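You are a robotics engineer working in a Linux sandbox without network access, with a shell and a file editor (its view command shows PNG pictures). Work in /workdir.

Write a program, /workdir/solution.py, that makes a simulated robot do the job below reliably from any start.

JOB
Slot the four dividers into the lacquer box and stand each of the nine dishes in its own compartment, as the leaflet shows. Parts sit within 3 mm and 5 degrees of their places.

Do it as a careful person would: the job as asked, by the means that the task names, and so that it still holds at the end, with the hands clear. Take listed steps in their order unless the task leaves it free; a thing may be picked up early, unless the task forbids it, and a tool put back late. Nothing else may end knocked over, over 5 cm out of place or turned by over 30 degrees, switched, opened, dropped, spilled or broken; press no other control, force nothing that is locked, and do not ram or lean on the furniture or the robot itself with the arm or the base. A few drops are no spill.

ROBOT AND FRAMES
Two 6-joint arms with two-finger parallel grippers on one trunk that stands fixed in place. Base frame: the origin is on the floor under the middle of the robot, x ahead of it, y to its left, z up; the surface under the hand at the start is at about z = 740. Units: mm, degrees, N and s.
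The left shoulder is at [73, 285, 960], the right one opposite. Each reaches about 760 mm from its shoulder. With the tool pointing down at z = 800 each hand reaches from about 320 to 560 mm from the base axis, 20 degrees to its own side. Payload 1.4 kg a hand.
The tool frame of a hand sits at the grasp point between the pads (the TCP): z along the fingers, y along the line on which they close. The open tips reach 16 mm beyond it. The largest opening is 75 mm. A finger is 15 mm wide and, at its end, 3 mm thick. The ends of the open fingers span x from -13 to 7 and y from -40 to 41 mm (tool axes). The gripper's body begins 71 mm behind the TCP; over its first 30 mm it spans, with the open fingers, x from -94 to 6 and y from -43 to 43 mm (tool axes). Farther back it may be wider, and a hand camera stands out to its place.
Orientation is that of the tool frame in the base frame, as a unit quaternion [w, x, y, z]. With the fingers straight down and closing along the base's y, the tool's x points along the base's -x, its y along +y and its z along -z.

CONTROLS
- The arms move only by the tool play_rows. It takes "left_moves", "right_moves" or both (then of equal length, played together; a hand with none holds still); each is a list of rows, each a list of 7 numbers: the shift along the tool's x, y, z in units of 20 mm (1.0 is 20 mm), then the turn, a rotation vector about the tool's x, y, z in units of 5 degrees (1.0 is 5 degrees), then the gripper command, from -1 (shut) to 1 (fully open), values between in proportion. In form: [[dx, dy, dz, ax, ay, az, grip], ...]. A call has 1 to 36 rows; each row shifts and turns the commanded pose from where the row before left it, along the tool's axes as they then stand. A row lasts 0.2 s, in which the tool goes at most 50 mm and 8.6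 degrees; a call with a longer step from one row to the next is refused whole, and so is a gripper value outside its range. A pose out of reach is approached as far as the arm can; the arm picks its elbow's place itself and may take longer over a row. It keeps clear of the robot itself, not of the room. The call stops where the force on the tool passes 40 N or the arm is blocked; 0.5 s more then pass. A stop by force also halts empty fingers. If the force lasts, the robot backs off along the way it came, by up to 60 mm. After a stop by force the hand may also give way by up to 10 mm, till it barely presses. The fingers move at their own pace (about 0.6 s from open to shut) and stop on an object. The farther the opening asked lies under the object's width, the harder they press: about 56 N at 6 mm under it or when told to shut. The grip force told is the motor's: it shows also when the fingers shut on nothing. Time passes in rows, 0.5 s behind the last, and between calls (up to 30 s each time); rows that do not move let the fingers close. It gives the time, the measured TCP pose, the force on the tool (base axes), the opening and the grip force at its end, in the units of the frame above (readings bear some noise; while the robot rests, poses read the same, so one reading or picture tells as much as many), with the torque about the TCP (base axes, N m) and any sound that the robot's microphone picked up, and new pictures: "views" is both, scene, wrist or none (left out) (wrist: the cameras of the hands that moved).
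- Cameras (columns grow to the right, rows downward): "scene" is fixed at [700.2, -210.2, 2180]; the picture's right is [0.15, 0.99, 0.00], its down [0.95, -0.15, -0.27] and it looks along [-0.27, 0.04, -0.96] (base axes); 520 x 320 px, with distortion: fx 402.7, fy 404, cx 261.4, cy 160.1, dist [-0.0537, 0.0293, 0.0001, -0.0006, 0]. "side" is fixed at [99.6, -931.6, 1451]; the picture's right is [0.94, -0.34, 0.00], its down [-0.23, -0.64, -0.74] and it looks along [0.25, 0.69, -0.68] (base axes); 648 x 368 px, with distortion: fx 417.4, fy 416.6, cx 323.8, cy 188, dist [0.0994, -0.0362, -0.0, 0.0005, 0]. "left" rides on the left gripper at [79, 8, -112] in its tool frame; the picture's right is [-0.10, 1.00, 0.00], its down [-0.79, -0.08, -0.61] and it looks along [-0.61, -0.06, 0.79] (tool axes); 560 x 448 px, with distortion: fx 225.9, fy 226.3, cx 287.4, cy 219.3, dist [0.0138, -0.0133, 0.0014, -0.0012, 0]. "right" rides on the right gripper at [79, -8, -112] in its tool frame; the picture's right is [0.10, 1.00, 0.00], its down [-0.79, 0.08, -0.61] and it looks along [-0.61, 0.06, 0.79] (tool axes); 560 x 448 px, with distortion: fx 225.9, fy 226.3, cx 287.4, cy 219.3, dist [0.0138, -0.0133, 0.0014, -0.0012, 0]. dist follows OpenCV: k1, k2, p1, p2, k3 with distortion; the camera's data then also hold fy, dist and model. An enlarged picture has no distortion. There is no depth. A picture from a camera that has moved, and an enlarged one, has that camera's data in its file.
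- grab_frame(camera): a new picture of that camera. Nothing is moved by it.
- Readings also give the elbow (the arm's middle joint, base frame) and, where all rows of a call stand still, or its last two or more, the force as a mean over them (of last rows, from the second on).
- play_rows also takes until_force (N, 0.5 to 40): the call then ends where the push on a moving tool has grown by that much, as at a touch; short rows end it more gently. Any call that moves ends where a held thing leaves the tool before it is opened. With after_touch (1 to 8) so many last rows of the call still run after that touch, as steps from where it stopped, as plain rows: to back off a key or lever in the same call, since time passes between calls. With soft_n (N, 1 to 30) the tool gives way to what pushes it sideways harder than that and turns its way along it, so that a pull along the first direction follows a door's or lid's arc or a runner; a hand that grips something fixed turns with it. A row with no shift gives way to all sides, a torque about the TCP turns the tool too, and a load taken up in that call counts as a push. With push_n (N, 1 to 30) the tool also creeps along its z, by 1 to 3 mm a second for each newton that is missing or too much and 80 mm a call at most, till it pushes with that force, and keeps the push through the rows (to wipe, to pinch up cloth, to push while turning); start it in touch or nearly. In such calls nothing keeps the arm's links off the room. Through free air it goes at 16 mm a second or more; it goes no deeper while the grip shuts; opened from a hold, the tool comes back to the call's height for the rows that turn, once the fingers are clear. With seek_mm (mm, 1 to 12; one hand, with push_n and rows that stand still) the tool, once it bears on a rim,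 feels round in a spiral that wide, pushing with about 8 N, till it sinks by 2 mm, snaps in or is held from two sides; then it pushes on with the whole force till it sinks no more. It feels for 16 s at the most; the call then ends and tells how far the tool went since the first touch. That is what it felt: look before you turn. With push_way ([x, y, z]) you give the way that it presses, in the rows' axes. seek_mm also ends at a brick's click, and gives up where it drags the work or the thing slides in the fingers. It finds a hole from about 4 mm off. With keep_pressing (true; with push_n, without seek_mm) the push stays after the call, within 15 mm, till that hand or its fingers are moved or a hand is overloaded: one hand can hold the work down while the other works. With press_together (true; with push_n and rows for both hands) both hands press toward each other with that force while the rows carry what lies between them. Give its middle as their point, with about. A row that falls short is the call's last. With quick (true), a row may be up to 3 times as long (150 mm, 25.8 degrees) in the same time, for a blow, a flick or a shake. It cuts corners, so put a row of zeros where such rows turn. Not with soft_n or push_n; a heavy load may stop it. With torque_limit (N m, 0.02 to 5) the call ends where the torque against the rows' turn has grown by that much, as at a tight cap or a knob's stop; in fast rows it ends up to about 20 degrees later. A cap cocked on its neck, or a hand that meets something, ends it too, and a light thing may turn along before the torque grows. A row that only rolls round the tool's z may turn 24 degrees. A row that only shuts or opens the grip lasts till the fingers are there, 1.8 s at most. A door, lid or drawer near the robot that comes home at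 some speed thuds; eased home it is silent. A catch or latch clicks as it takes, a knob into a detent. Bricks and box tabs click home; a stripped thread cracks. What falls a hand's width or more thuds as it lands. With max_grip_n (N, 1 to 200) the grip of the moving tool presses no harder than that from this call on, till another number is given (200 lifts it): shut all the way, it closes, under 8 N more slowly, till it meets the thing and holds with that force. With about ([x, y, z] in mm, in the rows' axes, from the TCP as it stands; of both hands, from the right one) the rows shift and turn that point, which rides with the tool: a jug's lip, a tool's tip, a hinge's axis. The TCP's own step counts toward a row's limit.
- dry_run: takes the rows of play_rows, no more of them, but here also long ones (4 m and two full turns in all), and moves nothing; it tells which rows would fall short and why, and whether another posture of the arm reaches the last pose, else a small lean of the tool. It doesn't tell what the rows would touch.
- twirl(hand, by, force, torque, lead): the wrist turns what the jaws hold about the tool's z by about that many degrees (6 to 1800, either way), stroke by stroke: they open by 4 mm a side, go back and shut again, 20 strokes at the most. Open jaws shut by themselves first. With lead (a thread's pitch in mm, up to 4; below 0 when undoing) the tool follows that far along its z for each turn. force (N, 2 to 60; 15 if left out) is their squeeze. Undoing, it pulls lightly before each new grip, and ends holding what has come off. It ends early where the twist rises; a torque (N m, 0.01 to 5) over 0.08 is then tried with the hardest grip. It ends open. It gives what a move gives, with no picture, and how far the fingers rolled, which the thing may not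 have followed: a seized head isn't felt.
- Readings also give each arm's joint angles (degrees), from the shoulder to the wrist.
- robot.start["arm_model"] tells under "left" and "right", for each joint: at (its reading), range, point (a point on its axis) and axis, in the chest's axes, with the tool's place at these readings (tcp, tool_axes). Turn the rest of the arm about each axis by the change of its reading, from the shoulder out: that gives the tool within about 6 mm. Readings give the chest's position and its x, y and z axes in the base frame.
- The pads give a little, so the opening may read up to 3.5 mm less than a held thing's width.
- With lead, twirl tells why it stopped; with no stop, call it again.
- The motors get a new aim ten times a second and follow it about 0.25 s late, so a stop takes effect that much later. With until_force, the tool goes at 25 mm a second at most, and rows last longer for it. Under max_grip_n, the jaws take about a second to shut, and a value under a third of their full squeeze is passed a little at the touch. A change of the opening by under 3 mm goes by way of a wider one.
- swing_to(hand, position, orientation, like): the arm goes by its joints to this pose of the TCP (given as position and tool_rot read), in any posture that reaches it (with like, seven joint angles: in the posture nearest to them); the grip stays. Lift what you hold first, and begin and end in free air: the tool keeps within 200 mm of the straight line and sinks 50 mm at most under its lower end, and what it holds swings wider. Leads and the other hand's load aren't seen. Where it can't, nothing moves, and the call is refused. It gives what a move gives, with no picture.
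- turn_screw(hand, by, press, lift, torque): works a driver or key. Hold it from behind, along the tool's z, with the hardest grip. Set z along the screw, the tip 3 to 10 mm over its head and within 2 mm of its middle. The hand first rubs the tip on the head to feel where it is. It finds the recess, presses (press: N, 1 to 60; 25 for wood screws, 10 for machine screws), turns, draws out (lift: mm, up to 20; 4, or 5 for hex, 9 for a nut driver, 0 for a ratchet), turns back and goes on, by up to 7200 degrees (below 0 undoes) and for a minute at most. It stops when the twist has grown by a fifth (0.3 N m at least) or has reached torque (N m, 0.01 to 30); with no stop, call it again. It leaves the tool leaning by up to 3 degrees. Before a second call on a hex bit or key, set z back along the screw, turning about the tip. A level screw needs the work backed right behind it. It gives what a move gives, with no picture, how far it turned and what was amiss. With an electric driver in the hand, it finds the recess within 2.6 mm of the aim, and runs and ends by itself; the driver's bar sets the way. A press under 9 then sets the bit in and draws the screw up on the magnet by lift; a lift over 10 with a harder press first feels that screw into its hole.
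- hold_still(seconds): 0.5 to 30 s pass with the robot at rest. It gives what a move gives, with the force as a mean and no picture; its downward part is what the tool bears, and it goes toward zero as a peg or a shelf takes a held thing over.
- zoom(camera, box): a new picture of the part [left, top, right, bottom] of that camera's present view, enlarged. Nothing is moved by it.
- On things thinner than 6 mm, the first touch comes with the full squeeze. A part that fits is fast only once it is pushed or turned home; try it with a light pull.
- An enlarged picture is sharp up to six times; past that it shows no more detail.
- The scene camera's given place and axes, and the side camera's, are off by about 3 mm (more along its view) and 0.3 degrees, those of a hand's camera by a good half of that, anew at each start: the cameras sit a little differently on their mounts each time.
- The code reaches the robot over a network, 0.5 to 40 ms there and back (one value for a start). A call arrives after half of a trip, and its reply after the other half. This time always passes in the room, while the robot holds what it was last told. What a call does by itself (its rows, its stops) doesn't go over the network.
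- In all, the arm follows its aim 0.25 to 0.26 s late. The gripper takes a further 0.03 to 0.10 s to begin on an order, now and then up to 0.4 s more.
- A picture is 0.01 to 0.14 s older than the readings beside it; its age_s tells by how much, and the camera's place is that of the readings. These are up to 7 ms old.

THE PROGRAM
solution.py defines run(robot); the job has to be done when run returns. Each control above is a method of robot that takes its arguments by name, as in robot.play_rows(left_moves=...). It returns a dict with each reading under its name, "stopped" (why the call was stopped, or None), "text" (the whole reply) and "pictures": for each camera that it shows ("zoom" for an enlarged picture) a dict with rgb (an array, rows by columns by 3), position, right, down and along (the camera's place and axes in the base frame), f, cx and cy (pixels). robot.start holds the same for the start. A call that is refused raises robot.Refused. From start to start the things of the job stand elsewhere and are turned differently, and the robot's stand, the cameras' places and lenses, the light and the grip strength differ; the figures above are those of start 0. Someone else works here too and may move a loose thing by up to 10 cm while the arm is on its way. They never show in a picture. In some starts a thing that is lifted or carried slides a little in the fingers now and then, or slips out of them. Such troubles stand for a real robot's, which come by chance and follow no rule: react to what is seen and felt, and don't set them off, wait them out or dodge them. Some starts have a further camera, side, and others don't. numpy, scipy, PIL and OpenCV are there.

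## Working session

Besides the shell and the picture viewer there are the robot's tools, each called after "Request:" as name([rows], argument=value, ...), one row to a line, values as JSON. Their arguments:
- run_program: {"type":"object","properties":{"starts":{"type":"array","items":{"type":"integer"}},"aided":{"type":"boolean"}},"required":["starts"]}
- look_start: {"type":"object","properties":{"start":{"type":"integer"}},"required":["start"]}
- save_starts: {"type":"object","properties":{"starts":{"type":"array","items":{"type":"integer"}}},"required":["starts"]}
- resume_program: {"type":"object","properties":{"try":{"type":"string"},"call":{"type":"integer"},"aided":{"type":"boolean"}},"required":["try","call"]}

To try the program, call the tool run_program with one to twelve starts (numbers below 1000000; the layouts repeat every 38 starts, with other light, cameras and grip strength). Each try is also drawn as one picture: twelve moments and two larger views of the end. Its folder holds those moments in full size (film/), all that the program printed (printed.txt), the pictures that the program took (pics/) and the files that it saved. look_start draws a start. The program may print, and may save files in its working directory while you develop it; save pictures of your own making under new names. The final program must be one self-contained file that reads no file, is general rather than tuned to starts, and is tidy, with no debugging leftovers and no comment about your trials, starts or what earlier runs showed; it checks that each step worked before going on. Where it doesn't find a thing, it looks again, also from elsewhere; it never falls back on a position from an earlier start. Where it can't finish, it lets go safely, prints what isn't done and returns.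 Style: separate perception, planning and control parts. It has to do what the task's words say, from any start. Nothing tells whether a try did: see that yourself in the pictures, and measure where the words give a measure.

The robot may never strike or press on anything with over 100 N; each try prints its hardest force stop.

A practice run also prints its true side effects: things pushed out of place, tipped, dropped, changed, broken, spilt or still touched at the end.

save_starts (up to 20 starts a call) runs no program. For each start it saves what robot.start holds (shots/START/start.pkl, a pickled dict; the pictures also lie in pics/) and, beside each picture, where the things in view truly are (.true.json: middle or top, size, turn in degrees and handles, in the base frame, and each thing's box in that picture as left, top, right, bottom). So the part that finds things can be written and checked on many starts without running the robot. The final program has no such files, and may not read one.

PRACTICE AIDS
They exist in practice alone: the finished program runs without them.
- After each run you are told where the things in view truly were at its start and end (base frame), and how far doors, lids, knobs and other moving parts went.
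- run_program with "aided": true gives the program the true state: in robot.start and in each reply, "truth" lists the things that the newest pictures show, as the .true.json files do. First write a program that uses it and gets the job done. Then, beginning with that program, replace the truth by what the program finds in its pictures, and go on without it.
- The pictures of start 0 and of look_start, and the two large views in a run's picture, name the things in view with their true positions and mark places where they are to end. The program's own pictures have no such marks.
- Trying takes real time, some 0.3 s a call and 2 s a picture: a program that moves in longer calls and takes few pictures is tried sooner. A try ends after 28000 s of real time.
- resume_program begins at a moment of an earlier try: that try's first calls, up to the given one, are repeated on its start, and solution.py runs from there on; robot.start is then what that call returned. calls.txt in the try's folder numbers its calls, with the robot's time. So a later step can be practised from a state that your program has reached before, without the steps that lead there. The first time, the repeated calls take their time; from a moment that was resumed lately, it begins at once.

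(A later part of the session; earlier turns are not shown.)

```bash
cd /workdir; cat src/p4_plan.py
```

```text
# ======================================================================================================
# Planning: what goes where, how to hold it, and by which way
# ======================================================================================================

# The leaflet's steps, in the box's frame: plain dividers across, black ones over them, then the dishes row by row.
SLOTS = ([("plain", level_pose((x, 0, BOX_FLOOR), 90)) for x in (SLOT_AT, -SLOT_AT)]
         + [("black", level_pose((0, y, BOX_FLOOR), 0)) for y in (-SLOT_AT, SLOT_AT)])
ROWS = (("black bean", "egg roll", "kelp roll"), ("fish cake", "prawn", "chestnut"),
        ("lotus root", "salmon roe", "carrot"))
CELLS = {name: pose((2 * SLOT_AT * (1 - row), 2 * SLOT_AT * (1 - column), BOX_FLOOR))
         for row, names in enumerate(ROWS) for column, name in enumerate(names)}

PARKED = {"left": np.array([55.0, -10, 115, 75, 0, 0]), "right": np.array([-100.0, -10, 115, 75, 0, 0])}
# Views of the box for calibration: ahead of its middle, aside, above the table, turned, and least lean.
CALIBRATION_VIEWS = ((-20, 0, 165, 0, 5), (0, 20, 140, 50, 5), (0, -20, 130, -50, 5), (-10, 0, 90, 0, -5),
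                     (50, 0, 90, 0, 30), (-30, 50, 85, 30, 0), (-30, -50, 85, -30, 0), (-70, 0, 90, 0, 15))
# Views of a single dish: how far beyond it the fingers hang, and how the hand is turned.
CLOSE_VIEWS = ((0, 0), (20, 50), (20, -50), (60, 85), (60, -85), (100, 85), (100, -85), (-50, 0), (-100, 0), (-160, 0), (-220, 0))
HALF_TURN = level_pose((0, 0, 0), 180)
BAR_OPENING, BAR_RELEASE, DISH_OPENING = 26.0, 14.0, 63.0
SURE_REACH = 705.0              # beyond this, only a look from near by tells whether the fingertips get to a dish
RAKE_GAIN, RAKE_RUN_UP = 30.0, 14.0     # a stroke draws a dish so much nearer, and begins so far beside it
BAR_SLOPE = 3.0                 # a divider goes in with the end under the camera lower by this angle


def title(name):
    return f"{name} {'dish' if name in CELLS else 'divider'}"


@dataclass
class Layout:
    """Where the things are believed to be."""
    box: np.ndarray = None
    leaflet: np.ndarray = None
    racked: list = field(default_factory=list)      # loose dividers, as (kind, pose)
    filled: list = field(default_factory=list)      # dividers that are in, as (kind, pose in the box's frame)
    dishes: dict = field(default_factory=dict)
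    placed: set = field(default_factory=set)        # dishes that were seen to stand in their places
    spots: list = field(default_factory=list)       # where a dish could stand, if nothing else does
    table: np.ndarray = None

    def on_table(self, point, margin):
        return np.all((point[:2] > self.table[0] - margin) & (point[:2] < self.table[1] + margin))

    def is_far(self, name):
        return all(np.hypot(*(self.dishes[name][:3, 3] - root)[:2]) > SURE_REACH for root in ARM_ROOT.values())

    def in_box(self, points, margin=0.0):
        return np.abs(apply(inv(self.box), points)[..., :2]).max(-1) < BOX_OUTER + margin

    def has_room(self, name, place):
        return all(distance(upright(frame), place) > 58 for other, frame in self.dishes.items() if other != name)

    def rests(self, name, near, cells=True):
        """Free places where this dish can be put down for a while, the nearest first."""
        places = [spot for spot in self.spots if not self.in_box(spot[:3, 3], DISH_RADIUS + 10)]
        places += [self.box @ cell for other, cell in CELLS.items() if other != name and cells]
        return sorted(filter(partial(self.has_room, name), places), key=partial(distance, near))

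    def beside(self, bar):
        """A place on the tray between the clips of this divider and the next ones, on the side with more room."""
        return max((bar @ pose(side * 25 * Y) for side in (-1, 1)),
                   key=lambda place: min((distance(place, other) for _, other in self.racked), default=0))

    def solids(self, model, without=None):
        """What is in an arm's way."""
        wall = ((BOX_LINER, -BOX_OUTER, 0), (BOX_OUTER, BOX_OUTER, BOX_TOP))
        bar = ((-BAR_HALF, -BAR_SIDE, 0), (BAR_HALF, BAR_SIDE, BAR_TOP))
        solids = [Solid(np.eye(4), (-2000, -2000, 0), (2000, 2000, TABLE_Z - 2)), Solid(model.base, *ARM_PLATE, 9),
                  Solid(np.eye(4), (-2000, WALL_Y, 0), (2000, 2000, 2000))]
        if self.box is not None:
            solids += [Solid(self.box @ level_pose((0, 0, 0), 90 * quarter), *wall) for quarter in range(4)]
            solids += [Solid(self.box @ frame, *bar) for _, frame in self.filled]
        for _, frame in self.racked:
            solids += [Solid(frame, *bar), Solid(frame, *BAR_CLIP), Solid(frame @ HALF_TURN, *BAR_CLIP)]
        solids += [Solid(frame, (0, 0, 0), (0, 0, DISH_TOP), DISH_RADIUS)
                   for name, frame in self.dishes.items() if name != without]
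        if self.leaflet is not None:
            sheet = self.leaflet @ pose(rotation=turn(Y * LEAFLET_LEAN))
            solids.append(Solid(sheet, (-3, -LEAFLET_HALF - 3, 0), (15, LEAFLET_HALF + 3, LEAFLET_LENGTH + 10)))
        return solids


@dataclass
class Solid:
    """A cuboid between two corners, widened sideways by a radius."""
    frame: np.ndarray
    low: tuple
    high: tuple
    radius: float = 0.0

    def distance(self, points):
        local = (points - self.frame[:3, 3]) @ self.frame[:3, :3]
        x, y, up = np.moveaxis(np.maximum(self.low - local, local - self.high), -1, 0)
        out = np.hypot(np.maximum(x, 0), np.maximum(y, 0)) + np.minimum(np.maximum(x, y), 0) - self.radius
        return np.hypot(np.maximum(out, 0), np.maximum(up, 0)) + np.minimum(np.maximum(out, up), 0)


@dataclass
class Grasp:
    tool: np.ndarray        # the tool's pose in the part's frame
    cost: float
    firm: bool = True       # good for a long way and for an exact end
    short: float = 0.0      # by how much the fingers should go farther, if the arm is long enough


@dataclass
class Station:
    """How a hand stands at one end of a move."""
    spin: np.ndarray        # how the grasp is turned on the part, as a pose
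    way: np.ndarray         # the shift by which it comes and leaves


@dataclass
class Move:
    side: str
    grasp: Grasp
    pick: Station
    cost: float
    stopover: np.ndarray = None     # where a dish is put down to be taken anew
    stroke: np.ndarray = None       # the poses through which a divider goes to draw a dish nearer


@dataclass
class Load:
    """The part in the hand."""
    name: str               # a dish's name or a divider's kind
    pose: np.ndarray        # in the tool's frame
    grasp: Grasp
    stopover: np.ndarray = None
    setbacks: int = 0

    def corners(self, tool):
        return apply(tool @ self.pose, DISH_HULL if self.name in CELLS else BAR_HULL)

    def balls(self):
        balls = DISH_BALLS if self.name in CELLS else BAR_BALLS
        return np.column_stack([apply(self.pose, balls[:, :3]), balls[:, 3]])


def hand_pose(point, yaw=0.0, lean=0.0, bank=0.0, pad=(0, 0, 0)):
    """The tool's pose that brings the place pad on the fingers to point. A positive lean lowers the camera."""
    rotation = turn(Z * yaw) @ turn(X * bank) @ turn(-Y * lean) @ TOOL_DOWN
    return pose(point - rotation @ np.asarray(pad, float), rotation)


def hand_balls(side, opening):
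    """The hand as balls (x, y, z, radius) in the tool's frame, a small margin included."""
    balls = [(*HAND_CAMERA + Y * (8 if side == "left" else -8), 16), (55, 0, -117, 12), (28, 0, -117, 12),
             (-44, -20, -72, 36), (-44, 20, -72, 36), (-44, 0, -120, 38), (-44, 0, -166, 42)]
    balls += [(x, y, z, 5) for x in (-94, -44, 6) for y in (-43, 0, 43) for z in (-62, -100)]
    for z in (16, 8, 0, -10, -20, -32, -45, -57):
        back, thickness = (np.interp(-z, -FINGER[:, 0], FINGER[:, k]) for k in (1, 2))
        balls += [(x, sign * (opening / 2 + y), z, 1.5 - z / 25) for sign in (-1, 1)
                  for x, y in ((back, 0), (back, thickness), ((back + FINGER_FRONT) / 2, thickness),
                               (FINGER_FRONT, thickness), (FINGER_FRONT, 0))]
    return np.array(balls, float)


# A divider's lower edge, and the same with room for its far end to sag on the way.
EDGE_BALLS = np.array([(x, 0, 3, 5) for x in np.linspace(-BAR_HALF, BAR_HALF, 25)])
BAR_BALLS = np.array([(x, y, min(z, -4 - x / 8), radius) for x, y, z, radius in EDGE_BALLS])
DISH_BALLS = np.array([(*point, 6) for height in (6, 31) for point in circle(12) * 20 + height * Z])


def clearance(tools, balls, solids):
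    """The least gap between the balls and the solids, for each tool pose."""
    centres = np.einsum("nij,bj->nbi", tools[:, :3, :3], balls[:, :3]) + tools[:, None, :3, 3]
    gaps = np.full(len(tools), 50.0)
    for solid in solids:
        near = solid.distance(tools[:, :3, 3]) < 230
        gaps[near] = np.minimum(gaps[near], (solid.distance(centres[near]) - balls[:, 3]).min(1))
    return gaps


def strain(model, tools):
    """How awkward the postures for these poses are; infinite for those that the arm cannot hold steadily."""
    joints = model.joints(tools)
    _, _, elbow, pitch, sideways, roll = np.moveaxis(np.abs(joints), -1, 0)
    excess = np.stack([(model.least_elbow + 32 - elbow) / 14, (elbow - 135) / 15, (pitch - 78) / 6, sideways / 35, (roll - 90) / 20])
    possible = (joints > JOINT_MIN + 2).all(-1) & (joints < JOINT_MAX - 2).all(-1) & (elbow > model.least_elbow)
    unlucky = sum(4 * np.exp(-(((joints - posture) / 15) ** 2).sum(-1)) for posture in model.setbacks)
    return np.where(possible, (np.maximum(excess, 0) ** 2).sum(0) + unlucky, np.inf)


def screened(model, tools, points):
    """Whether the arms' plate is in the way, or nearly, when the hand's camera looks from these poses at these points."""
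    cameras = tools[..., :3, :3] @ HAND_CAMERA + tools[..., :3, 3]
    return Solid(model.base, *ARM_PLATE).distance(np.linspace(cameras, points, 12)).min(0) < 8


def stations(model, place, grasps, spins, ways, balls, solids, spin_costs=0.0):
    """For each grasp, the cost of holding a part at this place, and the best way to stand there."""
    tools = place @ spins @ np.array([grasp.tool for grasp in grasps])[:, None]

    def add_cost(cost, shift, weight):
        open_ = np.isfinite(cost)
        if open_.any():
            cost[open_] += weight * strain(model, pose(shift) @ tools[open_])
            open_ = np.isfinite(cost)
            gaps = clearance(pose(shift) @ tools[open_], balls, solids)
            cost[open_] += np.where(gaps < 0, np.inf, 2 * weight * np.exp(-np.abs(gaps) / 4))
        return cost

    there = add_cost(np.zeros(tools.shape[:2]) + spin_costs, np.zeros(3), 1.0)
    costs, chosen = np.full(len(grasps), np.inf), [None] * len(grasps)
    for rank, way in enumerate(ways):
        total = np.where(np.isinf(costs)[:, None], there + 3 * rank, np.inf)
        total = add_cost(add_cost(total, way, 0.2), way / 2, 0.1)
        left = tools[np.isfinite(total)]
        total[np.isfinite(total)] += np.where(screened(model, pose(way) @ left, left[:, :3, 3]), np.inf, 0)
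        for index in np.flatnonzero(np.isfinite(total).any(1)):
            costs[index], chosen[index] = total[index].min(), Station(spins[total[index].argmin()], way)
    return costs, chosen


def viewpoint(model, layout, point, yaw, least_lean):
    """An easy and clear pose for looking down from about this point, or None."""
    tools = np.array([hand_pose(point, yaw, lean) for lean in sorted(range(least_lean, 50, 5), key=abs)])
    easy = (strain(model, tools) < 2) & (clearance(tools, hand_balls(model.side, FULL_OPENING), layout.solids(model)) > 18)
    return tools[easy.argmax()] if easy.any() else None


def calibration_views(model, layout):
    """Poses for looking at the box, each chosen with the model as it has been learnt by then."""
    frame = level_pose(layout.box[:3, 3], bearing(layout.box[:3, 3] - ARM_ROOT[model.side]))
    tools = (viewpoint(model, layout, apply(frame, (ahead, aside, height)), yaw_of(frame) + yaw, least_lean)
             for ahead, aside, height, yaw, least_lean in CALIBRATION_VIEWS)
    return (tool for tool in tools if tool is not None)


def lookouts(model, layout):
    """Poses from which the hand's camera covers the table as far as the arm reaches."""
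    root, outward = ARM_ROOT[model.side], np.sign(ARM_ROOT[model.side][1])
    tools = [viewpoint(model, layout, apply(level_pose(root, outward * yaw), (reach, 0, -30)), outward * yaw, 0)
             for yaw, reach in ((25, 320), (-15, 300), (-55, 360), (-50, 480), (-15, 470), (20, 470))]
    return [tool for tool in tools if tool is not None]


def close_views(models, layout, point):
    """Hands and poses from which a camera sees this point from near by, past the arms' plate."""
    views = []
    for side in sorted(models, key=lambda side: abs(np.linalg.norm(point - ARM_ROOT[side]) - 430)):
        frame = level_pose(point, bearing(point - ARM_ROOT[side]))
        for ahead, yaw in CLOSE_VIEWS:
            tool = viewpoint(models[side], layout, apply(frame, (ahead, 0, 85)), yaw_of(frame) + yaw, -10)
            if tool is not None and not screened(models[side], pose(-20 * X) @ tool, point - 20 * X):
                views.append((side, tool))
    return views


def side_views(model, layout, bar):
    """Poses from which the camera sees this divider whole and from the side, where its height shows."""
    inward = np.copysign(1, (inv(bar) @ layout.box)[1, 3])
    tools = [viewpoint(model, layout, apply(bar, (along, inward * aside, height)), yaw_of(bar) - inward * yaw, -10)
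             for along, aside, height, yaw in ((-10, 80, 90, 20), (-10, -70, 90, -20), (-30, 85, 80, 0),
                                               (-30, -75, 80, 0), (-50, 50, 80, 0))]
    return [tool for tool in tools if tool is not None]


def showing_pose(grasp):
    """The tool's pose for a divider over its slot, so far inward that its end is seen against the box's floor."""
    camera_beyond_end = -BAR_HALF - apply(grasp.tool, HAND_CAMERA)[0]
    return pose(X * np.clip(16 - 0.45 * camera_beyond_end, 0, 22)) @ grasp.tool


def entry_pose(depth, gap, aside, slope, swing):
    """A divider on its way in, in its slot's frame: its low corner is depth under the rim and gap from the wall."""
    return pose((gap - BOX_INNER, aside, BOX_TOP - BOX_FLOOR - depth), turn((0, -slope, swing))) @ pose(X * BAR_HALF)


def between_pads(part, height):
    """A part's pose in the tool's frame once the pads have closed on it at this height and set it straight."""
    up = unit(part[:3, 2] * [1, 0, 1])
    return pose(apply(part, Z * height) * [1, 0, 1] - up * height, np.column_stack([np.cross(Y, up), Y, up]))


# How a divider stands in its slot's frame when one end or both have stayed on the rim.
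HIGH_STANDS = [pose(Z * height, turn(Y * slope)) for height, slope in ((12, 5.6), (12, -5.6), (23, 0))]

# A divider is held near one end, so that the camera looks straight down on that end and its slot.
BAR_GRASPS = [Grasp(hand_pose((-offset, 0, height), lean=lean, pad=8 * Z),
                    ((lean + 5) / 22) ** 2 + ((offset - 55) / 25) ** 2 + (height - 17) / 4)
              for lean in range(-15, 46, 5) for offset in (55, 62, 69, 78, 90, 106) for height in (17, 22)]

# For drawing a far dish nearer, it is held so that it lengthens the arm.
RAKE_GRASPS = [Grasp(hand_pose((-offset, 0, 17), lean=lean, pad=8 * Z), (lean / 18) ** 2)
               for lean in range(35, 56, 5) for offset in (62, 69, 78)]

# A dish is held across its middle. Fingertips alone draw a far one nearer, and a banked hand reaches under the plate.
DISH_GRASPS = ([Grasp(hand_pose(height * Z, lean=lean, pad=8 * Z), (lean / 28) ** 2 + (height - 26) / 4)
                for lean in range(-25, 51, 5) for height in (26, 31)]
               + [Grasp(hand_pose((5 - short, 0, height), lean=lean, pad=(3, 0, 16)), cost + (short / 4.5) ** 3, False, short)
                  for lean, height, cost in ((50, 26, 7), (56, 26, 8), (59, 28, 9), (62, 30, 10), (64, 33, 12))
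                  for short in range(0, 10, 3)]
               + [Grasp(hand_pose(height * Z, lean=lean, bank=bank, pad=8 * Z), (bank / 8) ** 2 + height / 8, False)
                  for lean in (-40, -30, -20) for bank in (-20, 0, 20) for height in (28, 35)])
BAR_WAYS = (58 * Z, 58 * Z - 12 * X)
DISH_WAYS = (50 * Z, 50 * Z - 12 * X, 36 * Z + 36 * X)


def bar_stations(model, layout, place, grasps, opening):
    return stations(model, place, grasps, np.array([np.eye(4), HALF_TURN]), BAR_WAYS,
                    hand_balls(model.side, opening), layout.solids(model))


def plan_bar(models, layout, index, slot):
    """The best way to take one of the standing dividers for this slot, or None."""
    moves, bar = [], layout.racked[index][1]
    afterwards = replace(layout, racked=layout.racked[:index] + layout.racked[index + 1:])
    for side, model in models.items():
        pick_costs, picks = bar_stations(model, layout, bar, BAR_GRASPS, BAR_OPENING)
        costs = 0.5 * pick_costs + bar_stations(model, afterwards, layout.box @ slot, BAR_GRASPS, BAR_RELEASE)[0]
        moves += [Move(side, grasp, pick, grasp.cost + cost)
                  for grasp, pick, cost in zip(BAR_GRASPS, picks, costs) if np.isfinite(cost)]
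    return min(moves, key=lambda move: move.cost, default=None)


def dish_stations(model, layout, name, dish, grasps, rolls=(0,)):
    """The pads may take a dish from any side. A fallen one may stay somewhat askew, since it then tips onto its foot."""
    fallen, balls = tilt_of(dish) > FALLEN, hand_balls(model.side, DISH_OPENING)
    yaws, rolls, skews = np.array(list(itertools.product(range(-180, 180, 10), rolls, range(-26, 27, 13) if fallen else (0,)))).T
    turns = (dish[:3, :3] if fallen else np.eye(3)) @ turn(np.outer(yaws, Z)) @ turn(np.outer(rolls + skews, Y))
    costs = (skews / 13) ** 2
    if fallen:
        balls = np.concatenate([balls, hand_balls(model.side, 2 * DISH_RADIUS + 2)])
        camera_heights = np.array([grasp.tool[:3, :3] @ HAND_CAMERA for grasp in grasps]) @ turns[:, 2].T
        costs = costs + (np.maximum(60 - camera_heights, 0) / 20) ** 2
    return stations(model, upright(dish), grasps, pose(DISH_MIDDLE, turns) @ pose(-DISH_MIDDLE), DISH_WAYS,
                    balls, layout.solids(model, name), costs)


def plan_rest(model, layout, load, places):
    """The first of these places where the hand can put its load down, turned to suit the hand, and the way there."""
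    for place in places:
        if load.name in CELLS:
            place = upright(place)
            (put,) = dish_stations(model, layout, load.name, place, [load.grasp])[1]
        else:
            (put,) = bar_stations(model, layout, place, [load.grasp], BAR_RELEASE)[1]
        if put:
            return place @ put.spin, put.way
    return None


def plan_dish(models, layout, name, rests=()):
    """The first of the cheapest moves that bring a dish to its compartment, by way of these resting places, or None."""
    places = [layout.dishes[name], layout.box @ CELLS[name], *rests]
    if not layout.has_room(name, places[1]):
        return None
    holding = np.array([grasp.cost for grasp in DISH_GRASPS])
    loose = np.array([not grasp.firm for grasp in DISH_GRASPS])
    points = np.array([place[:3, 3] for place in places])
    lengths = np.linalg.norm(points[:, None] - points, axis=-1)[..., None]
    effort = 5 + holding + lengths * np.where(loose, 0.04, 0.002) + 15 * (layout.in_box(points)[:, None] & loose)
    effort[:, 1] += holding
    if layout.is_far(name):
        effort[0, 1] = np.inf
    sides, steps, picks = list(models), [], []
    for side in sides:
        costs, chosen = zip(*(dish_stations(models[side], layout, name, place, DISH_GRASPS) for place in places))
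        steps.append(0.6 * np.array(costs)[:, None] + costs + effort)
        picks.append(chosen[0])
    steps = np.stack(steps, 2)
    totals, onward = dijkstra(steps.min((2, 3)).T, indices=1, return_predecessors=True)
    if onward[0] < 0:
        return None
    hand, index = np.unravel_index(steps[0, onward[0]].argmin(), steps.shape[2:])
    return Move(sides[hand], DISH_GRASPS[index], picks[hand][index], totals[0], places[onward[0]] if onward[0] > 1 else None)


def plan_turning(models, layout, name):
    """For a fallen dish that cannot be righted as it lies: a move that lays it on its side within easy reach, or None."""
    moves = []
    for side, model in models.items():
        pick_costs, picks = dish_stations(model, layout, name, layout.dishes[name], DISH_GRASPS, rolls=(-90, 90))
        for rest in layout.rests(name, pose(ARM_ROOT[side] + 340 * X))[:4]:
            costs = pick_costs + dish_stations(model, layout, name, rest, DISH_GRASPS)[0]
            moves += [Move(side, grasp, pick, grasp.cost + cost, rest)
                      for grasp, pick, cost in zip(DISH_GRASPS, picks, costs) if np.isfinite(cost)]
    return min(moves, key=lambda move: move.cost, default=None)


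def strokes(model, layout, name):
    """The clear ways for a divider to come down slantwise behind a dish and push it aside and inward."""
    dish, solids = upright(layout.dishes[name]), layout.solids(model, name)
    for side, slant, slope in itertools.product((-1, 1), range(15, 41, 5), (3, 8, 13, 18)):
        frame = level_pose(dish[:3, 3], bearing(dish[:3, 3] - ARM_ROOT[model.side]) + side * slant)
        push = side * Y * RAKE_GAIN / np.sin(np.radians(slant))
        dishes = frame @ pose(np.linspace(5 * Z, push + 5 * Z, 4))
        start = pose((25, -side * (DISH_RADIUS + BAR_SIDE + RAKE_RUN_UP), 12), turn(Y * slope)) @ pose(-X * BAR_HALF)
        bars = frame @ pose(np.linspace(0, push + side * Y * RAKE_RUN_UP, 5)) @ start
        if (layout.on_table(dishes[-1, :3, 3], -60) and clearance(dishes, DISH_BALLS, solids).min() > 3
                and clearance(bars, EDGE_BALLS, solids).min() > 3):
            yield bars


def plan_rake(models, layout, name):
    """The best way to take the last divider out of the box and draw a far dish nearer with it, or None."""
    moves, bar = [], layout.box @ layout.filled[-1][1]
    for side, model in models.items():
        pick_costs, picks = bar_stations(model, layout, bar, RAKE_GRASPS, BAR_OPENING)
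        balls, solids = hand_balls(side, 2 * BAR_SIDE), layout.solids(model)
        for stroke, (grasp, pick, cost) in itertools.product(strokes(model, layout, name), zip(RAKE_GRASPS, picks, pick_costs)):
            cost += grasp.cost + strain(model, stroke @ grasp.tool).max() + distance(stroke[0], stroke[-1]) / 20
            if np.isfinite(cost) and clearance(stroke @ grasp.tool, balls, solids).min() > 3:
                moves.append(Move(side, grasp, pick, cost, stroke=stroke))
    return min(moves, key=lambda move: move.cost, default=None)


def glide(model, start, end, arch=0.0, held=None, pace=1.0):
    """Postures from one to another, one a row. The tool's height changes evenly, and a held part keeps its tilt."""
    first, last = model.tool(start), model.tool(end)
    rows = max(np.abs(end - start).max() / 4, np.linalg.norm((last - first)[:3, 3]) / 25, arch / 8) / pace
    shares = np.sin(np.linspace(0, np.pi / 2, int(rows + np.sqrt(rows)) + 3)[1:]) ** 2
    path = start + np.outer(shares, end - start)
    if rows * pace < 3:
        return path
    for joints, share in zip(path[:-1], shares):
        tool, righting = model.tool(joints), np.zeros(3)
        rise = first[2, 3] + share * (last - first)[2, 3] + arch * np.sin(np.pi * share) ** 0.6 - tool[2, 3]
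        if held is not None:
            up = unit(((first + share * (last - first)) @ held)[:3, 2])
            righting = np.degrees(np.cross((tool @ held)[:3, 2], up))
        free = [1, 3, 4, 5]
        joints[free] += np.linalg.solve(joint_jacobian(model.tool, joints)[2:, free], [rise, *righting])
    return np.clip(path, JOINT_MIN + 1, JOINT_MAX - 1)


def route(model, start, end, balls, solids, held=None):
    """The plainest path between two postures that keeps clear, or None."""
    def gaps(path):
        return clearance(np.array([model.tool(joints) for joints in path]), balls, solids)

    needed = min(3.0, gaps([start, end]).min() - 1)
    for arch in (0, 15, 35, 70):
        path = glide(model, start, end, arch, held)
        if gaps(path).min() >= needed:
            return path
    for share, (shoulder, elbow) in itertools.product((0.5, 0.0, 1.0), ((15, 100), (10, 85), (25, 75))):
        via = start + share * (end - start)
        via[1:4] = shoulder, elbow, min(via[1:4].sum() - shoulder - elbow, 86)
        path = np.concatenate([glide(model, start, via, 0, held), glide(model, via, end, 0, held)])
        if gaps(path).min() >= needed:
            return path
    return None
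```

```bash
cd /workdir; cat src/p6_job.py
```

```text
# ======================================================================================================
# Control: the job
# ======================================================================================================

BAR_GRIP, DISH_GRIP = 45.0, 30.0
LOW_CORNER = pose(-X * BAR_HALF)
ENTRY_GAPS = (2.0, 3.6, 1.0)    # how far from the wall a divider's end is let down, try by try
WALL_PULL = -4.0                # a divider's end is drawn this far past the wall, so that it stays against it
WELL_PLACED = 2.0               # a dish that is farther than this from its place is set again
MOST_IDLE_STEPS = 40            # so many steps in a row may pass with no further part in its place


def first_found(what, sightings):
    for found in sightings:
        if found is not None:
            return found
    raise Trouble(f"the {what} is nowhere to be seen")


class Job:
    def __init__(self, robot):
        self.robot, self.layout = robot, Layout()
        self.arms = {side: Arm(robot, side) for side in ("right", "left")}
        self.models = {side: arm.model for side, arm in self.arms.items()}
        self.arm = self.arms["right"]       # the one at work; the other is parked
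        self.load, self.calibrated = None, False
        self.bar_rest = None                # where a divider can be stood on the tray again
        self.unchecked = None               # the slot that a divider was brought to, until it has been looked at
        self.unsure = set()                 # dishes that may have fallen over
        self.fetched = []                   # the dishes that a hand has gone for, once for each time
        self.reached_for = set()            # dishes that the fingers have gone down to
        self.allowances = {}                # how far off to aim a dish that has missed its place before
        self.perch = None                   # the posture in free air from which the hand has gone down to work

    # ---- Getting about

    def travel(self, joints):
        arm, load = self.arm, self.load
        balls = hand_balls(arm.side, max(arm.width, arm.opening))
        path = route(arm.model, arm.joints, joints, np.concatenate([balls, load.balls()]) if load else balls,
                     self.layout.solids(arm.model), load and load.pose) if np.isfinite(joints).all() else None
        if path is None:
            raise Trouble(f"the {arm.side} arm has no clear way")
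        self.perch = None
        arm.sweep(path)
        self.perch = joints

    def travel_to(self, tool):
        self.travel(self.arm.model.joints(tool))

    def park(self):
        joints = PARKED[self.arm.side].copy()
        if self.load:
            joints[3] = min(joints[3] - np.degrees(np.arcsin(self.load.grasp.tool[0, 2])), JOINT_MAX[3] - 2)
        if np.abs(self.arm.joints - joints).max() > 5:
            self.travel(joints)

    def use(self, side):
        if self.arm.side != side:
            self.park()
            self.arm, self.perch = self.arms[side], None
            self.arm.take_stock()
        return self.arm

    def fold_arms(self):
        for side, arm in self.arms.items():
            arm.take_stock()
            folded = np.concatenate([arm.joints[:1], PARKED[side][1:]])
            arm.follow(np.concatenate([glide(arm.model, arm.joints, folded), glide(arm.model, folded, PARKED[side])]))
        self.arm.take_stock()

    def back_off(self):
        """After a setback, bring the hand into free air and see whether it still holds its part."""
        arm, perch, self.perch = self.arm, self.perch, None
        arm.model.setbacks.append(arm.joints)
        if perch is not None:
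            arm.follow(glide(arm.model, arm.joints, perch, pace=0.4))
        try:
            arm.take_stock()
        except self.robot.Refused:
            self.park()
            arm.take_stock()
        if self.load:
            self.load.stopover, self.load.setbacks = None, self.load.setbacks + 1
            if not self.holds(self.load.name):
                self.carry(None)

    def carry(self, load):
        self.load, self.arm.weight = load, DISH_WEIGHT if load and load.name in CELLS else 0.0

    def holds(self, name, squarely=False):
        least, most = (45 if squarely else 35, 54) if name in CELLS else (1.2, 7.5)
        return least < self.arm.width < most

    def take(self, load, force):
        opening = self.arm.opening
        self.arm.grip(0, max_grip_n=force)
        if not self.holds(load.name, squarely=True):
            self.arm.grip(opening)
            raise Trouble(f"the fingers missed the {title(load.name)}")
        self.carry(load)

    def release(self):
        self.arm.grip(DISH_OPENING - 2 if self.load.name in CELLS else BAR_RELEASE)
        self.carry(None)

    def put_aside(self):
        """Stand the held part outside the box. It is pressed down a little, which sets it level in the fingers."""
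        arm, load, layout = self.arm, self.load, self.layout
        places = layout.rests(load.name, arm.tool, cells=False) if load.name in CELLS else [self.bar_rest]
        place, way = self.choose_rest(places)
        goal = place @ inv(load.pose)
        self.travel_to(pose(way) @ goal)
        arm.settle(raised(goal, 6), load.pose, (3, 1.5, 3, 1, 1, 1))
        arm.step(raised(goal, -4), load.pose, pace=0.25)
        self.release()
        self.unchecked = None
        arm.step(pose(way) @ goal)

    def choose_rest(self, places):
        rest = plan_rest(self.arm.model, self.layout, self.load, places)
        if rest is None:
            raise Trouble(f"there is no place within reach for the {title(self.load.name)}")
        return rest

    # ---- Looking

    def table_view(self):
        whole = View(self.robot.grab_frame(camera="scene")["pictures"]["scene"])
        size = whole.size * 0.35
        corners = [(whole.size - size) * (column, row) for row in (0, 0.5, 1) for column in (0, 0.5, 1)]
        return stitched(whole, [enlarged(self.robot, "scene", corner, size) for corner in corners], 3)

    def views(self):
        """Views of the table: the fixed camera's, then those of the hands from one place after another."""
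        self.park()
        yield self.table_view()
        for side in [self.arm.side] if self.load else self.arms:
            for tool in lookouts(self.models[side], self.layout):
                yield self.look_from(side, tool)

    def look_from(self, side, tool):
        arm = self.use(side)
        if not self.load:
            arm.opening = FULL_OPENING
        self.travel_to(tool)
        return arm.look()

    def survey(self):
        """Look over the table afresh. Only what is in the box is carried over, and only if it is still there."""
        before, views = self.layout, self.views()
        view = next(views)
        before.leaflet = find_leaflet(view)
        box = first_found("box", (find_box(other, before.filled) for other in itertools.chain([view], views)))
        racked, dishes = find_racked_bars(view), find_dishes(view, box)
        racked += [(kind, box @ inv(before.box) @ bar) for kind, bar in before.racked if before.in_box(bar[:3, 3])]
        if self.load:
            dishes.pop(self.load.name, None)
        self.unsure |= {name for name, dish in before.dishes.items()
                        if name not in dishes or distance(dish, dishes[name]) > 12 or tilt_of(dish) > FALLEN}
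        placed = {name for name in before.placed & set(dishes) if distance(dishes[name], box @ CELLS[name]) < 3}
        self.unsure -= placed
        standing = [dish for name, dish in dishes.items() if name not in self.unsure]
        spots = find_free_spots(view, [box, *standing, *(bar for _, bar in racked), *before.spots]) + standing
        self.layout = Layout(box, before.leaflet, racked, before.filled, dishes, placed, spots, find_table(view))

    def sight_box(self, view, guess, doubt, share=0.6):
        """The box as the hand's camera places it."""
        solids = [apply(guess @ inv(self.layout.box) @ frame, DISH_HULL) for frame in self.layout.dishes.values()]
        hidden = view.hidden | view.covered(solids + ([self.load.corners(self.arm.tool)] if self.load else []))
        outline, doubt = partial(box_outline, filled=self.layout.filled), np.repeat([doubt, doubt / 3], 3)
        fits = []
        for scatter in np.random.default_rng(0).normal(size=(6, 6)) * np.linspace(0, 1, 6)[:, None] ** 0.3:
            pivot = self.arm.tool @ nudge(scatter * doubt)
            fits.append(fit_shape(view, outline, pivot @ inv(self.arm.tool) @ guess, doubt, pivot, hidden))
            fit = max(fits, key=lambda fit: fit.share)
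            if fit.holds(0.85) or fit.holds(share) and sum(other.share > fit.share - 0.02 for other in fits) > 1:
                break
        if not fit.holds(share, 40):
            raise Trouble("the hand's camera does not show the box where it was")
        return fit.pose

    def calibrate(self):
        """Learn the arms' errors from views of the box. They count only if the box has stayed in its place."""
        box = self.layout.box
        for side in self.arms:
            arm, misses = self.use(side), 0
            arm.model.forget()
            for tool in calibration_views(arm.model, self.layout):
                self.travel_to(tool)
                try:
                    seen = self.sight_box(arm.look(), box, 4 if arm.model.sightings else 9, 0.68)
                    arm.model.learn(arm.joints, box @ inv(seen) @ arm.tool)
                except Trouble:
                    misses += 1
                    if misses > 2:
                        raise
        self.survey()
        if np.any(np.abs(twist(box, self.layout.box)) > (2, 2, 2, 1, 1, 0.6)):
            raise Trouble("the box has moved")
        self.calibrated = True

    # ---- Dividers

    def sight_bar(self, kind, guess, doubt):
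        """A standing divider as the hand's camera places it. One in the box has no room to be far off."""
        view, ground = self.arm.look(), "box" if self.layout.in_box(guess[:3, 3]) else "tray"
        fit = fit_shape(view, partial(bar_outline, kind=kind, ground=ground), guess,
                        np.minimum(doubt, 2) if ground == "box" else doubt, pose(self.arm.tool[:3, 3], guess[:3, :3]))
        if not (fit.holds(0.5) and (ground == "box" or bar_ends_there(view, fit.pose, kind, ground))):
            raise Trouble(f"the hand's camera does not show the {title(kind)} where it was")
        return fit.pose

    def sight_held_bar(self, view):
        """Note how the divider over the box sits in the fingers, where it may have slid or sagged."""
        arm, load = self.arm, self.load
        bar, pads = arm.tool @ between_pads(load.pose, BAR_TOP), apply(arm.tool, 10 * Z)
        close = arm.look_closer(view, [pads, *apply(bar, [(-BAR_HALF - 10, 0, height) for height in (-5, BAR_TOP)])])
        pivot, outline = pose(pads, bar[:3, :3]), partial(bar_outline, kind=load.name, ground="box")
        fits = [fit_shape(close, outline, pivot @ nudge((0, 0, 0, 0, sag, 0)) @ inv(pivot) @ bar,
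                          (slide, 0.7, slide / 3, 0.2, 2.5, 0.2), pivot) for slide, sag in ((0.7, 0), (3, 0), (3, 7), (3, -6))]
        fits = [fit for fit in fits if fit.holds(0.6) and bar_ends_there(close, fit.pose, load.name, "box")]
        if not fits:
            raise Trouble(f"the hand's camera does not show the {title(load.name)} in the fingers")
        load.pose = inv(arm.tool) @ next(fit.pose for fit in fits if all(fit.share > other.share - 0.04 for other in fits))
        if tilt_of(load.grasp.tool @ load.pose) > 3:
            load.grasp = replace(load.grasp, tool=inv(load.pose))

    def search_bar(self, kind):
        bars = (bar for view in self.views() for other, bar in find_racked_bars(view) if other == kind)
        self.layout.racked.append((kind, first_found(title(kind), bars)))

    def fetch_bar(self, kind, slot):
        layout = self.layout
        choice = [index for index, (other, _) in enumerate(layout.racked) if other == kind]
        choice = [index for index in choice if layout.in_box(layout.racked[index][1][:3, 3])] or choice
        moves = {index: plan_bar(self.models, layout, index, slot) for index in choice}
        index = min(filter(moves.get, moves), key=lambda index: moves[index].cost, default=None)
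        if index is None:
            raise Trouble(f"no {title(kind)} is within reach")
        self.take_bar(index, moves[index])

    def take_bar(self, index, move):
        """Go down on a standing divider and lift it. One that is seated in its slot is steered for by the box."""
        arm, layout, hold = self.use(move.side), self.layout, move.grasp.tool
        kind, bar = layout.racked[index][0], layout.racked[index][1] @ move.pick.spin
        focus, slack = pose(rotation=hold[:3, :3].T), (2.5, 1.5, 2, 1, 0.7, 0.6)
        seat = inv(layout.box) @ bar
        seated = any(distance(seat, slot) < 1 for _, slot in SLOTS)

        def sight(doubt=(2, 2, 0.05, 0.01, 0.01, 0.4)):
            nonlocal bar
            bar = self.sight_box(arm.look(), bar @ inv(seat), doubt[0]) @ seat if seated else self.sight_bar(kind, bar, doubt)
            return bar @ hold

        for tool in [] if seated else side_views(arm.model, layout, bar)[:1]:
            arm.opening = FULL_OPENING
            self.travel_to(tool)
            sight((7, 7, 3, 0.1, 0.3, 1))
        arm.opening = BAR_OPENING
        self.travel_to(pose(move.pick.way) @ bar @ hold)
        goal = sight((3, 3, 0.05, 0.01, 0.01, 0.6))
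        arm.settle(pose(0.4 * move.pick.way) @ goal, focus, (3, 3, 3, 1, 1, 1))
        arm.settle(goal, focus, slack)
        goal = arm.align(sight, focus, slack)
        self.take(Load(kind, between_pads(inv(arm.tool) @ bar, BAR_TOP), move.grasp), BAR_GRIP)
        del layout.racked[index]
        if self.bar_rest is None or not layout.in_box(bar[:3, 3]) and distance(bar, self.bar_rest) > 15:
            self.bar_rest = layout.beside(bar)
        arm.step(raised(arm.tool, 14), self.load.pose, (1, 1, 2, 1, 0.5, 0.5), pace=0.25)
        arm.step(pose(move.pick.way) @ goal)

    def insert_bar(self, slot, way, gap):
        """Dip the end under the camera into its slot, draw it to the wall, then let the far end feel its way in."""
        arm, load, box = self.arm, self.load, self.layout.box

        def at(depth, gap, aside=0.0, slope=BAR_SLOPE, swing=0.0):
            return box @ slot @ entry_pose(depth, gap, aside, slope, swing) @ inv(load.pose)

        def sight(depth, gap):
            nonlocal box
            box = self.sight_box(arm.look(), box, 1.5)
            return at(depth, gap)

        self.travel_to(pose(way) @ box @ slot @ showing_pose(load.grasp))
        view = arm.look()
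        self.sight_held_bar(view)
        box, corner = self.sight_box(view, box, 4), load.pose @ LOW_CORNER
        arm.settle(at(-7, gap), corner, (1.5, 1.5, 2, 0.6, 0.5, 0.5))
        arm.align(partial(sight, -4, gap), corner, (0.9, 0.9, 2.2, 1.3, 0.8, 0.35))
        arm.step(at(5, gap - 0.5), corner, (0.5, 0.5, 1.5, 2, 1.2, 0.3), pace=0.15)
        slack = (0.5, 0.5, 1, 1.5, 1, 0.15)
        arm.feel_along([at(5 + 0.4 * row, max(WALL_PULL, -1.5 * row), aside)
                        for row, aside in enumerate((0, 0, 0, 1.5, 2.5, 0, -1.5, -2.5, 0, 0))], corner, slack)
        short, aside, high = arm.miss(sight(8, 0), corner)[:3]
        entered = abs(short) < 3 and abs(aside) < 2 and high < 4
        if entered:
            arm.feel_along([at(10 + row, WALL_PULL, swing=swing)
                            for row, swing in enumerate((0, 0, 0, 0, 0, 0.4, 0.8, 0, -0.4, -0.8, 0))], corner, slack)
            arm.feel_along([at(21, -1, slope=slope) for slope in np.linspace(BAR_SLOPE, -0.3, 7)], corner, slack)
            sight(0, 0)
            ends = apply(inv(box @ slot) @ arm.tool @ load.pose, [-X * BAR_HALF, X * BAR_HALF])
            entered = ends[:, 2].max() < 14
        if not entered:
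            arm.step(at(-8, 1.5), corner, slack, pace=0.25)
        return entered

    def inspect_bar(self, kind):
        """Look from the side whether a divider has gone right down. If not, note where it stands."""
        layout, slot, outline = self.layout, self.unchecked, partial(bar_outline, kind=kind, ground="box")
        for tool in side_views(self.arm.model, layout, layout.box @ slot)[:3]:
            view = self.look_from(self.arm.side, tool)
            box = self.sight_box(view, layout.box, 4)
            home = fit_shape(view, outline, box @ slot, (0.5, 0.3, 0.4, 0.5, 0.1, 0.1))
            high = best_fit(view, outline, [box @ slot @ stand for stand in HIGH_STANDS], (3, 2, 3, 2, 1.5, 1))
            if home.holds(max(0.45, high.share - 0.3)):
                layout.filled.append((kind, slot))
                break
            if high.holds(0.55):
                layout.racked.append((kind, layout.box @ inv(box) @ high.pose))
                break
        else:
            raise Trouble(f"the {title(kind)} is not to be seen in its slot")
        self.unchecked = None

    def deliver_bar(self, kind, slot):
        layout = self.layout
        rest = plan_rest(self.arm.model, layout, self.load, [layout.box @ slot])
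        if rest:
            place, way = rest
            self.unchecked = inv(layout.box) @ place
            if any(self.insert_bar(self.unchecked, way, gap) for gap in ENTRY_GAPS[self.load.setbacks % 4:]):
                self.release()
                self.arm.step(pose(way) @ self.arm.tool)
                return
        self.arm.model.setbacks.append(self.arm.joints)
        self.put_aside()
        raise Trouble(f"the {title(kind)} does not go into its slot")

    # ---- Dishes

    def sight_dish(self, view, name, guess, doubt):
        """A dish in line with the fingers, as the hand's camera places it. The doubt's y runs from pad to pad."""
        layout, tool = self.layout, self.arm.tool
        centre, fallen = apply(guess, DISH_MIDDLE), tilt_of(guess) > FALLEN
        in_the_way = [apply(self.arm.model.base, PLATE_HULL)]
        in_the_way += [apply(frame, DISH_HULL) for other, frame in layout.dishes.items()
                       if other != name and distance(frame, view.pose) < distance(guess, view.pose)]
        if fallen and layout.in_box(centre):
            toward = level_pose((*centre[:2], TABLE_Z), bearing(view.pose[:3, 3] - centre))
            in_the_way.append(apply(toward, cuboid((32, -50, 0), (36, 50, BOX_TOP))))
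        sunk = layout.in_box(centre) and guess[2, 3] < TABLE_Z + BOX_TOP - 5 and not fallen
        fit = fit_dish(view, guess, doubt, level_pose(centre, bearing(tool[:3, 1]) - 90), view.covered(in_the_way, 1), sunk)
        if not fit.holds(0.5):
            raise Trouble(f"the hand's camera does not show the {title(name)} where it was")
        return fit.pose

    def examine(self, name, view):
        """Look closely at each place where this view may show the dish, and give its pose if it is there."""
        layout, standing = self.layout, find_dishes(view, self.layout.box)
        others = [apply(dish, DISH_MIDDLE) for other, dish in layout.dishes.items() if other not in self.unsure | {name}]
        printed = view.covered([] if layout.leaflet is None else [apply(layout.leaflet, LEAFLET_HULL)], 0)
        points = []
        for point in ([apply(standing[name], DISH_MIDDLE)] if name in standing else []) + find_glaze(view, name):
            if (layout.on_table(point, 20) and view.shows(view.project(point), printed)
                    and all(np.linalg.norm(point - other) > 35 for other in others + points)):
                points.append(point)
        for point in points[:4]:
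            floor = TABLE_Z + BOX_FLOOR if layout.in_box(point) else TRAY_Z - 2
            for side, tool in close_views(self.models, layout, point)[:2]:
                dish = fit_stray_dish(self.look_from(side, tool), name, point, floor)
                if dish is not None and all(np.linalg.norm(apply(dish, DISH_MIDDLE) - other) > 25 for other in others):
                    return dish
        return None

    def search_dish(self, name):
        self.unsure.discard(name)
        self.layout.dishes[name] = first_found(title(name), (self.examine(name, view) for view in self.views()))

    def dish_step(self):
        """A dish that may have fallen is looked for first. One that is astray in the box or far off goes before the rest."""
        layout = self.layout
        if self.unsure:
            return partial(self.search_dish, min(self.unsure))

        def rank(name):
            return self.fetched.count(name) // 8, not layout.in_box(layout.dishes[name][:3, 3]), not layout.is_far(name)

        for name in sorted((name for name in CELLS if name in layout.dishes and name not in layout.placed), key=rank):
            move = plan_dish(self.models, layout, name)
            if move is None or move.cost > 13:
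                move = plan_dish(self.models, layout, name, layout.rests(name, layout.dishes[name])[:45])
            if move is None and tilt_of(layout.dishes[name]) > 45:
                move = plan_turning(self.models, layout, name)
            if layout.is_far(name) and (move is None or name in self.reached_for):
                move = plan_rake(self.models, layout, name) or move
            if move:
                return partial(self.fetch_dish if move.stroke is None else self.rake_dish, name, move)
        self.unsure = set(CELLS) - layout.placed
        raise Trouble("no dish is to be seen within reach")

    def rake_dish(self, name, move):
        """Draw a dish nearer with the last divider. Putting that back is then the next step."""
        layout = self.layout
        kind, slot = layout.filled.pop()
        layout.racked.append((kind, layout.box @ slot))
        self.take_bar(-1, move)
        arm, tools = self.arm, move.stroke @ inv(self.load.pose)
        self.fetched.append(name)
        self.reached_for.discard(name)
        self.travel_to(raised(tools[0], 60))
        self.unsure.add(name)
        arm.settle(tools[0], self.load.pose @ pose(X * BAR_HALF), (4, 3, 3, 2, 1, 1))
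        postures = arm.model.joints(tools)
        arm.follow(np.concatenate([np.linspace(start, end, 6)[1:] for start, end in zip(postures, postures[1:])]))
        layout.dishes[name] = pose((tools[-1] - tools[0])[:3, 3]) @ layout.dishes[name]
        arm.step(tools[-2], pace=0.25)
        arm.step(raised(tools[-2], 60))

    def fetch_dish(self, name, move):
        arm, layout = self.use(move.side), self.layout
        dish, hold, way = layout.dishes[name], move.pick.spin @ move.grasp.tool, pose(move.pick.way)
        focus, fallen = pose(8 * Z, move.grasp.tool[:3, :3].T), tilt_of(dish) > FALLEN
        slack = (1.2, 2, 1.5, 1.2, 1.2, 3) if move.grasp.short else (2.5, 2, 2.5, 1.2, 2, 3)

        def sight(doubt=2, askew=0.6):
            nonlocal dish
            dish = self.sight_dish(arm.look(), name, dish, (doubt, doubt, 0.7 * doubt, askew, askew, askew))
            return arm.model.stretched(upright(dish) @ hold, min(move.grasp.short, 6))

        self.fetched.append(name)
        arm.opening = DISH_OPENING
        self.travel_to(way @ upright(dish) @ hold)
        self.unsure.add(name)
        goal = sight(2.5, 2) if fallen else sight(6)
        if np.isinf(strain(arm.model, upright(dish) @ hold)):
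            layout.dishes[name] = raised(dish, (layout.dishes[name] - dish)[2, 3])
            self.unsure.discard(name)
            return
        self.reached_for.add(name)
        arm.settle(pose(0.6 * move.pick.way) @ goal, focus, (5, 2, 7, 2, 3, 3))
        arm.settle(goal, focus, slack)
        if not (fallen or screened(arm.model, goal, goal[:3, 3])):
            goal = arm.align(sight, focus, slack)
        self.take(Load(name, between_pads(inv(arm.tool) @ dish, DISH_RIM), move.grasp, move.stopover), DISH_GRIP)
        del layout.dishes[name]
        arm.step(way @ goal)
        if not self.holds(name):
            raise Trouble(f"the {title(name)} has not come up with the fingers")

    def deliver_dish(self, name):
        """Put the dish where it was meant to go, or else on the nearest free place that the hand can reach."""
        layout, load = self.layout, self.load
        wanted = layout.box @ CELLS[name] if load.stopover is None else load.stopover
        self.stand_dish(*self.choose_rest(filter(partial(layout.has_room, name), (wanted, *layout.rests(name, wanted)))))
        self.unsure.discard(name)
        off = inv(layout.box @ CELLS[name]) @ layout.dishes[name]
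        if np.hypot(*off[:2, 3]) < WELL_PLACED:
            layout.placed.add(name)

    def stand_dish(self, place, way):
        """Lower the dish, steering by the box if it goes in there, let go, and note where it has come to stand."""
        arm, load, box = self.arm, self.load, self.layout.box
        target, in_box = inv(box) @ place, self.layout.in_box(place[:3, 3])
        allowance = self.allowances.get(load.name, np.zeros(3))

        def at(height):
            rotation = (box @ target @ load.grasp.tool)[:3, :3]
            askew = np.degrees(np.cross(rotation @ load.pose[:3, 2], box[:3, 2]))
            rotation = turn(askew * min(1, 4 / (np.linalg.norm(askew) + 1e-9))) @ rotation
            tilt = np.radians(min(tilt_of(rotation @ load.pose[:3, :3]), 90))
            base = apply(load.pose, Z * DISH_TOP / 2 * (1 - np.cos(tilt)))
            dip = ((base - apply(load.pose, np.concatenate([DISH_BASE, DISH_WALL]))) @ rotation[2]).max()
            return pose(apply(box @ target, allowance + Z * (height + dip)) - rotation @ base, rotation)

        def sight(height, doubt=1.5, slip=(0.2, 0.01, 1, 0.01, 0.3, 0.01)):
            nonlocal box
            view = arm.look()
            load.pose = inv(arm.tool) @ self.sight_dish(view, load.name, arm.tool @ held, slip)
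            box = self.sight_box(view, box, doubt) if in_box else box
            return at(height)

        self.travel_to(pose(way) @ place @ load.grasp.tool)
        held = load.pose
        try:
            goal = sight(0, 4, (0.5, 0.2, 3, 0.2, 3, 0.01))
        except Trouble:
            goal = sight(0, 4, (4, 0.2, 5, 0.2, 8, 0.01))
        arm.settle(pose(0.7 * way) @ goal, load.pose, (3, 3, 3, 1.5, 1.5, 3))
        held = load.pose
        arm.settle(at(7), load.pose, (2, 2, 3, 1.5, 1.5, 4))
        if in_box:
            arm.align(partial(sight, 2), load.pose, (1.2, 1.2, 2, 2, 2, 6), looks=4)
        else:
            arm.step(at(-4), load.pose, (1, 1, 1, 2.5, 2.5, 5), pace=0.25)
        dish = upright(arm.tool @ load.pose)
        self.release()
        self.layout.dishes[load.name] = place
        arm.step(pose(way) @ arm.tool)
        view = arm.look()
        if in_box:
            box = self.sight_box(view, box, 2)
            dish = self.sight_dish(view, load.name, box @ target, (2.5, 2.5, 0.1, 0.3, 0.3, 0.01))
            self.allowances[load.name] = np.clip(allowance - 0.3 * (inv(box @ target) @ dish)[:3, 3], -1.5, 1.5)
        else:
            dish = self.sight_dish(view, load.name, dish, (3, 3, 3, 2, 2, 0.01))
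        self.layout.dishes[load.name] = self.layout.box @ inv(box) @ dish

    # ---- The order of the work

    def next_step(self):
        """What the leaflet asks for next, or None when all is in."""
        layout = self.layout
        if not self.calibrated:
            return self.calibrate
        if len(layout.filled) < len(SLOTS):
            kind, slot = SLOTS[len(layout.filled)]
            if self.load:
                return partial(self.deliver_bar, kind, slot)
            loose = [other for other, _ in layout.racked].count(kind)
            if self.unchecked is not None and loose < self.undone().count(title(kind)):
                return partial(self.inspect_bar, kind)
            return partial(self.fetch_bar, kind, slot) if loose else partial(self.search_bar, kind)
        if self.load:
            return partial(self.deliver_dish, self.load.name) if self.load.setbacks % 4 < 3 else self.put_aside
        return self.dish_step() if self.undone() else None

    def undone(self):
        return ([title(kind) for kind, _ in SLOTS[len(self.layout.filled):]]
                + [title(name) for name in CELLS if name not in self.layout.placed])

    def work(self):
        """Go through the steps until a fresh look over the table finds nothing left, or nothing gets on any more."""
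        fewest, idle, upset, looked = np.inf, 0, False, False
        while idle < MOST_IDLE_STEPS and (self.undone() or not looked):
            idle += 1
            if len(self.undone()) < fewest:
                idle, fewest = 0, len(self.undone())
                for model in self.models.values():
                    model.setbacks.clear()
            try:
                if upset:
                    self.back_off()
                step = None if upset or self.layout.box is None else self.next_step()
                (step or self.survey)()
                upset, looked = False, step is None
            except (Trouble, self.robot.Refused) as trouble:
                print(f"Setback: {trouble}")
                upset = True

    def finish(self):
        """Put down whatever is still in the hand and draw the arm back."""
        if self.undone():
            self.back_off()
        if self.load:
            self.put_aside()
        self.park()

    def persist(self, step, tries=3):
        for _ in range(tries):
            try:
                step()
                return True
            except (Trouble, self.robot.Refused) as trouble:
                print(f"Setback: {trouble}")
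        return False


def run(robot):
    job = Job(robot)
    if job.persist(job.fold_arms):
        job.work()
        job.persist(job.finish)
    print("Not in place: " + ", ".join(job.undone()) if job.undone() else "All dividers and dishes are in their places.")
```

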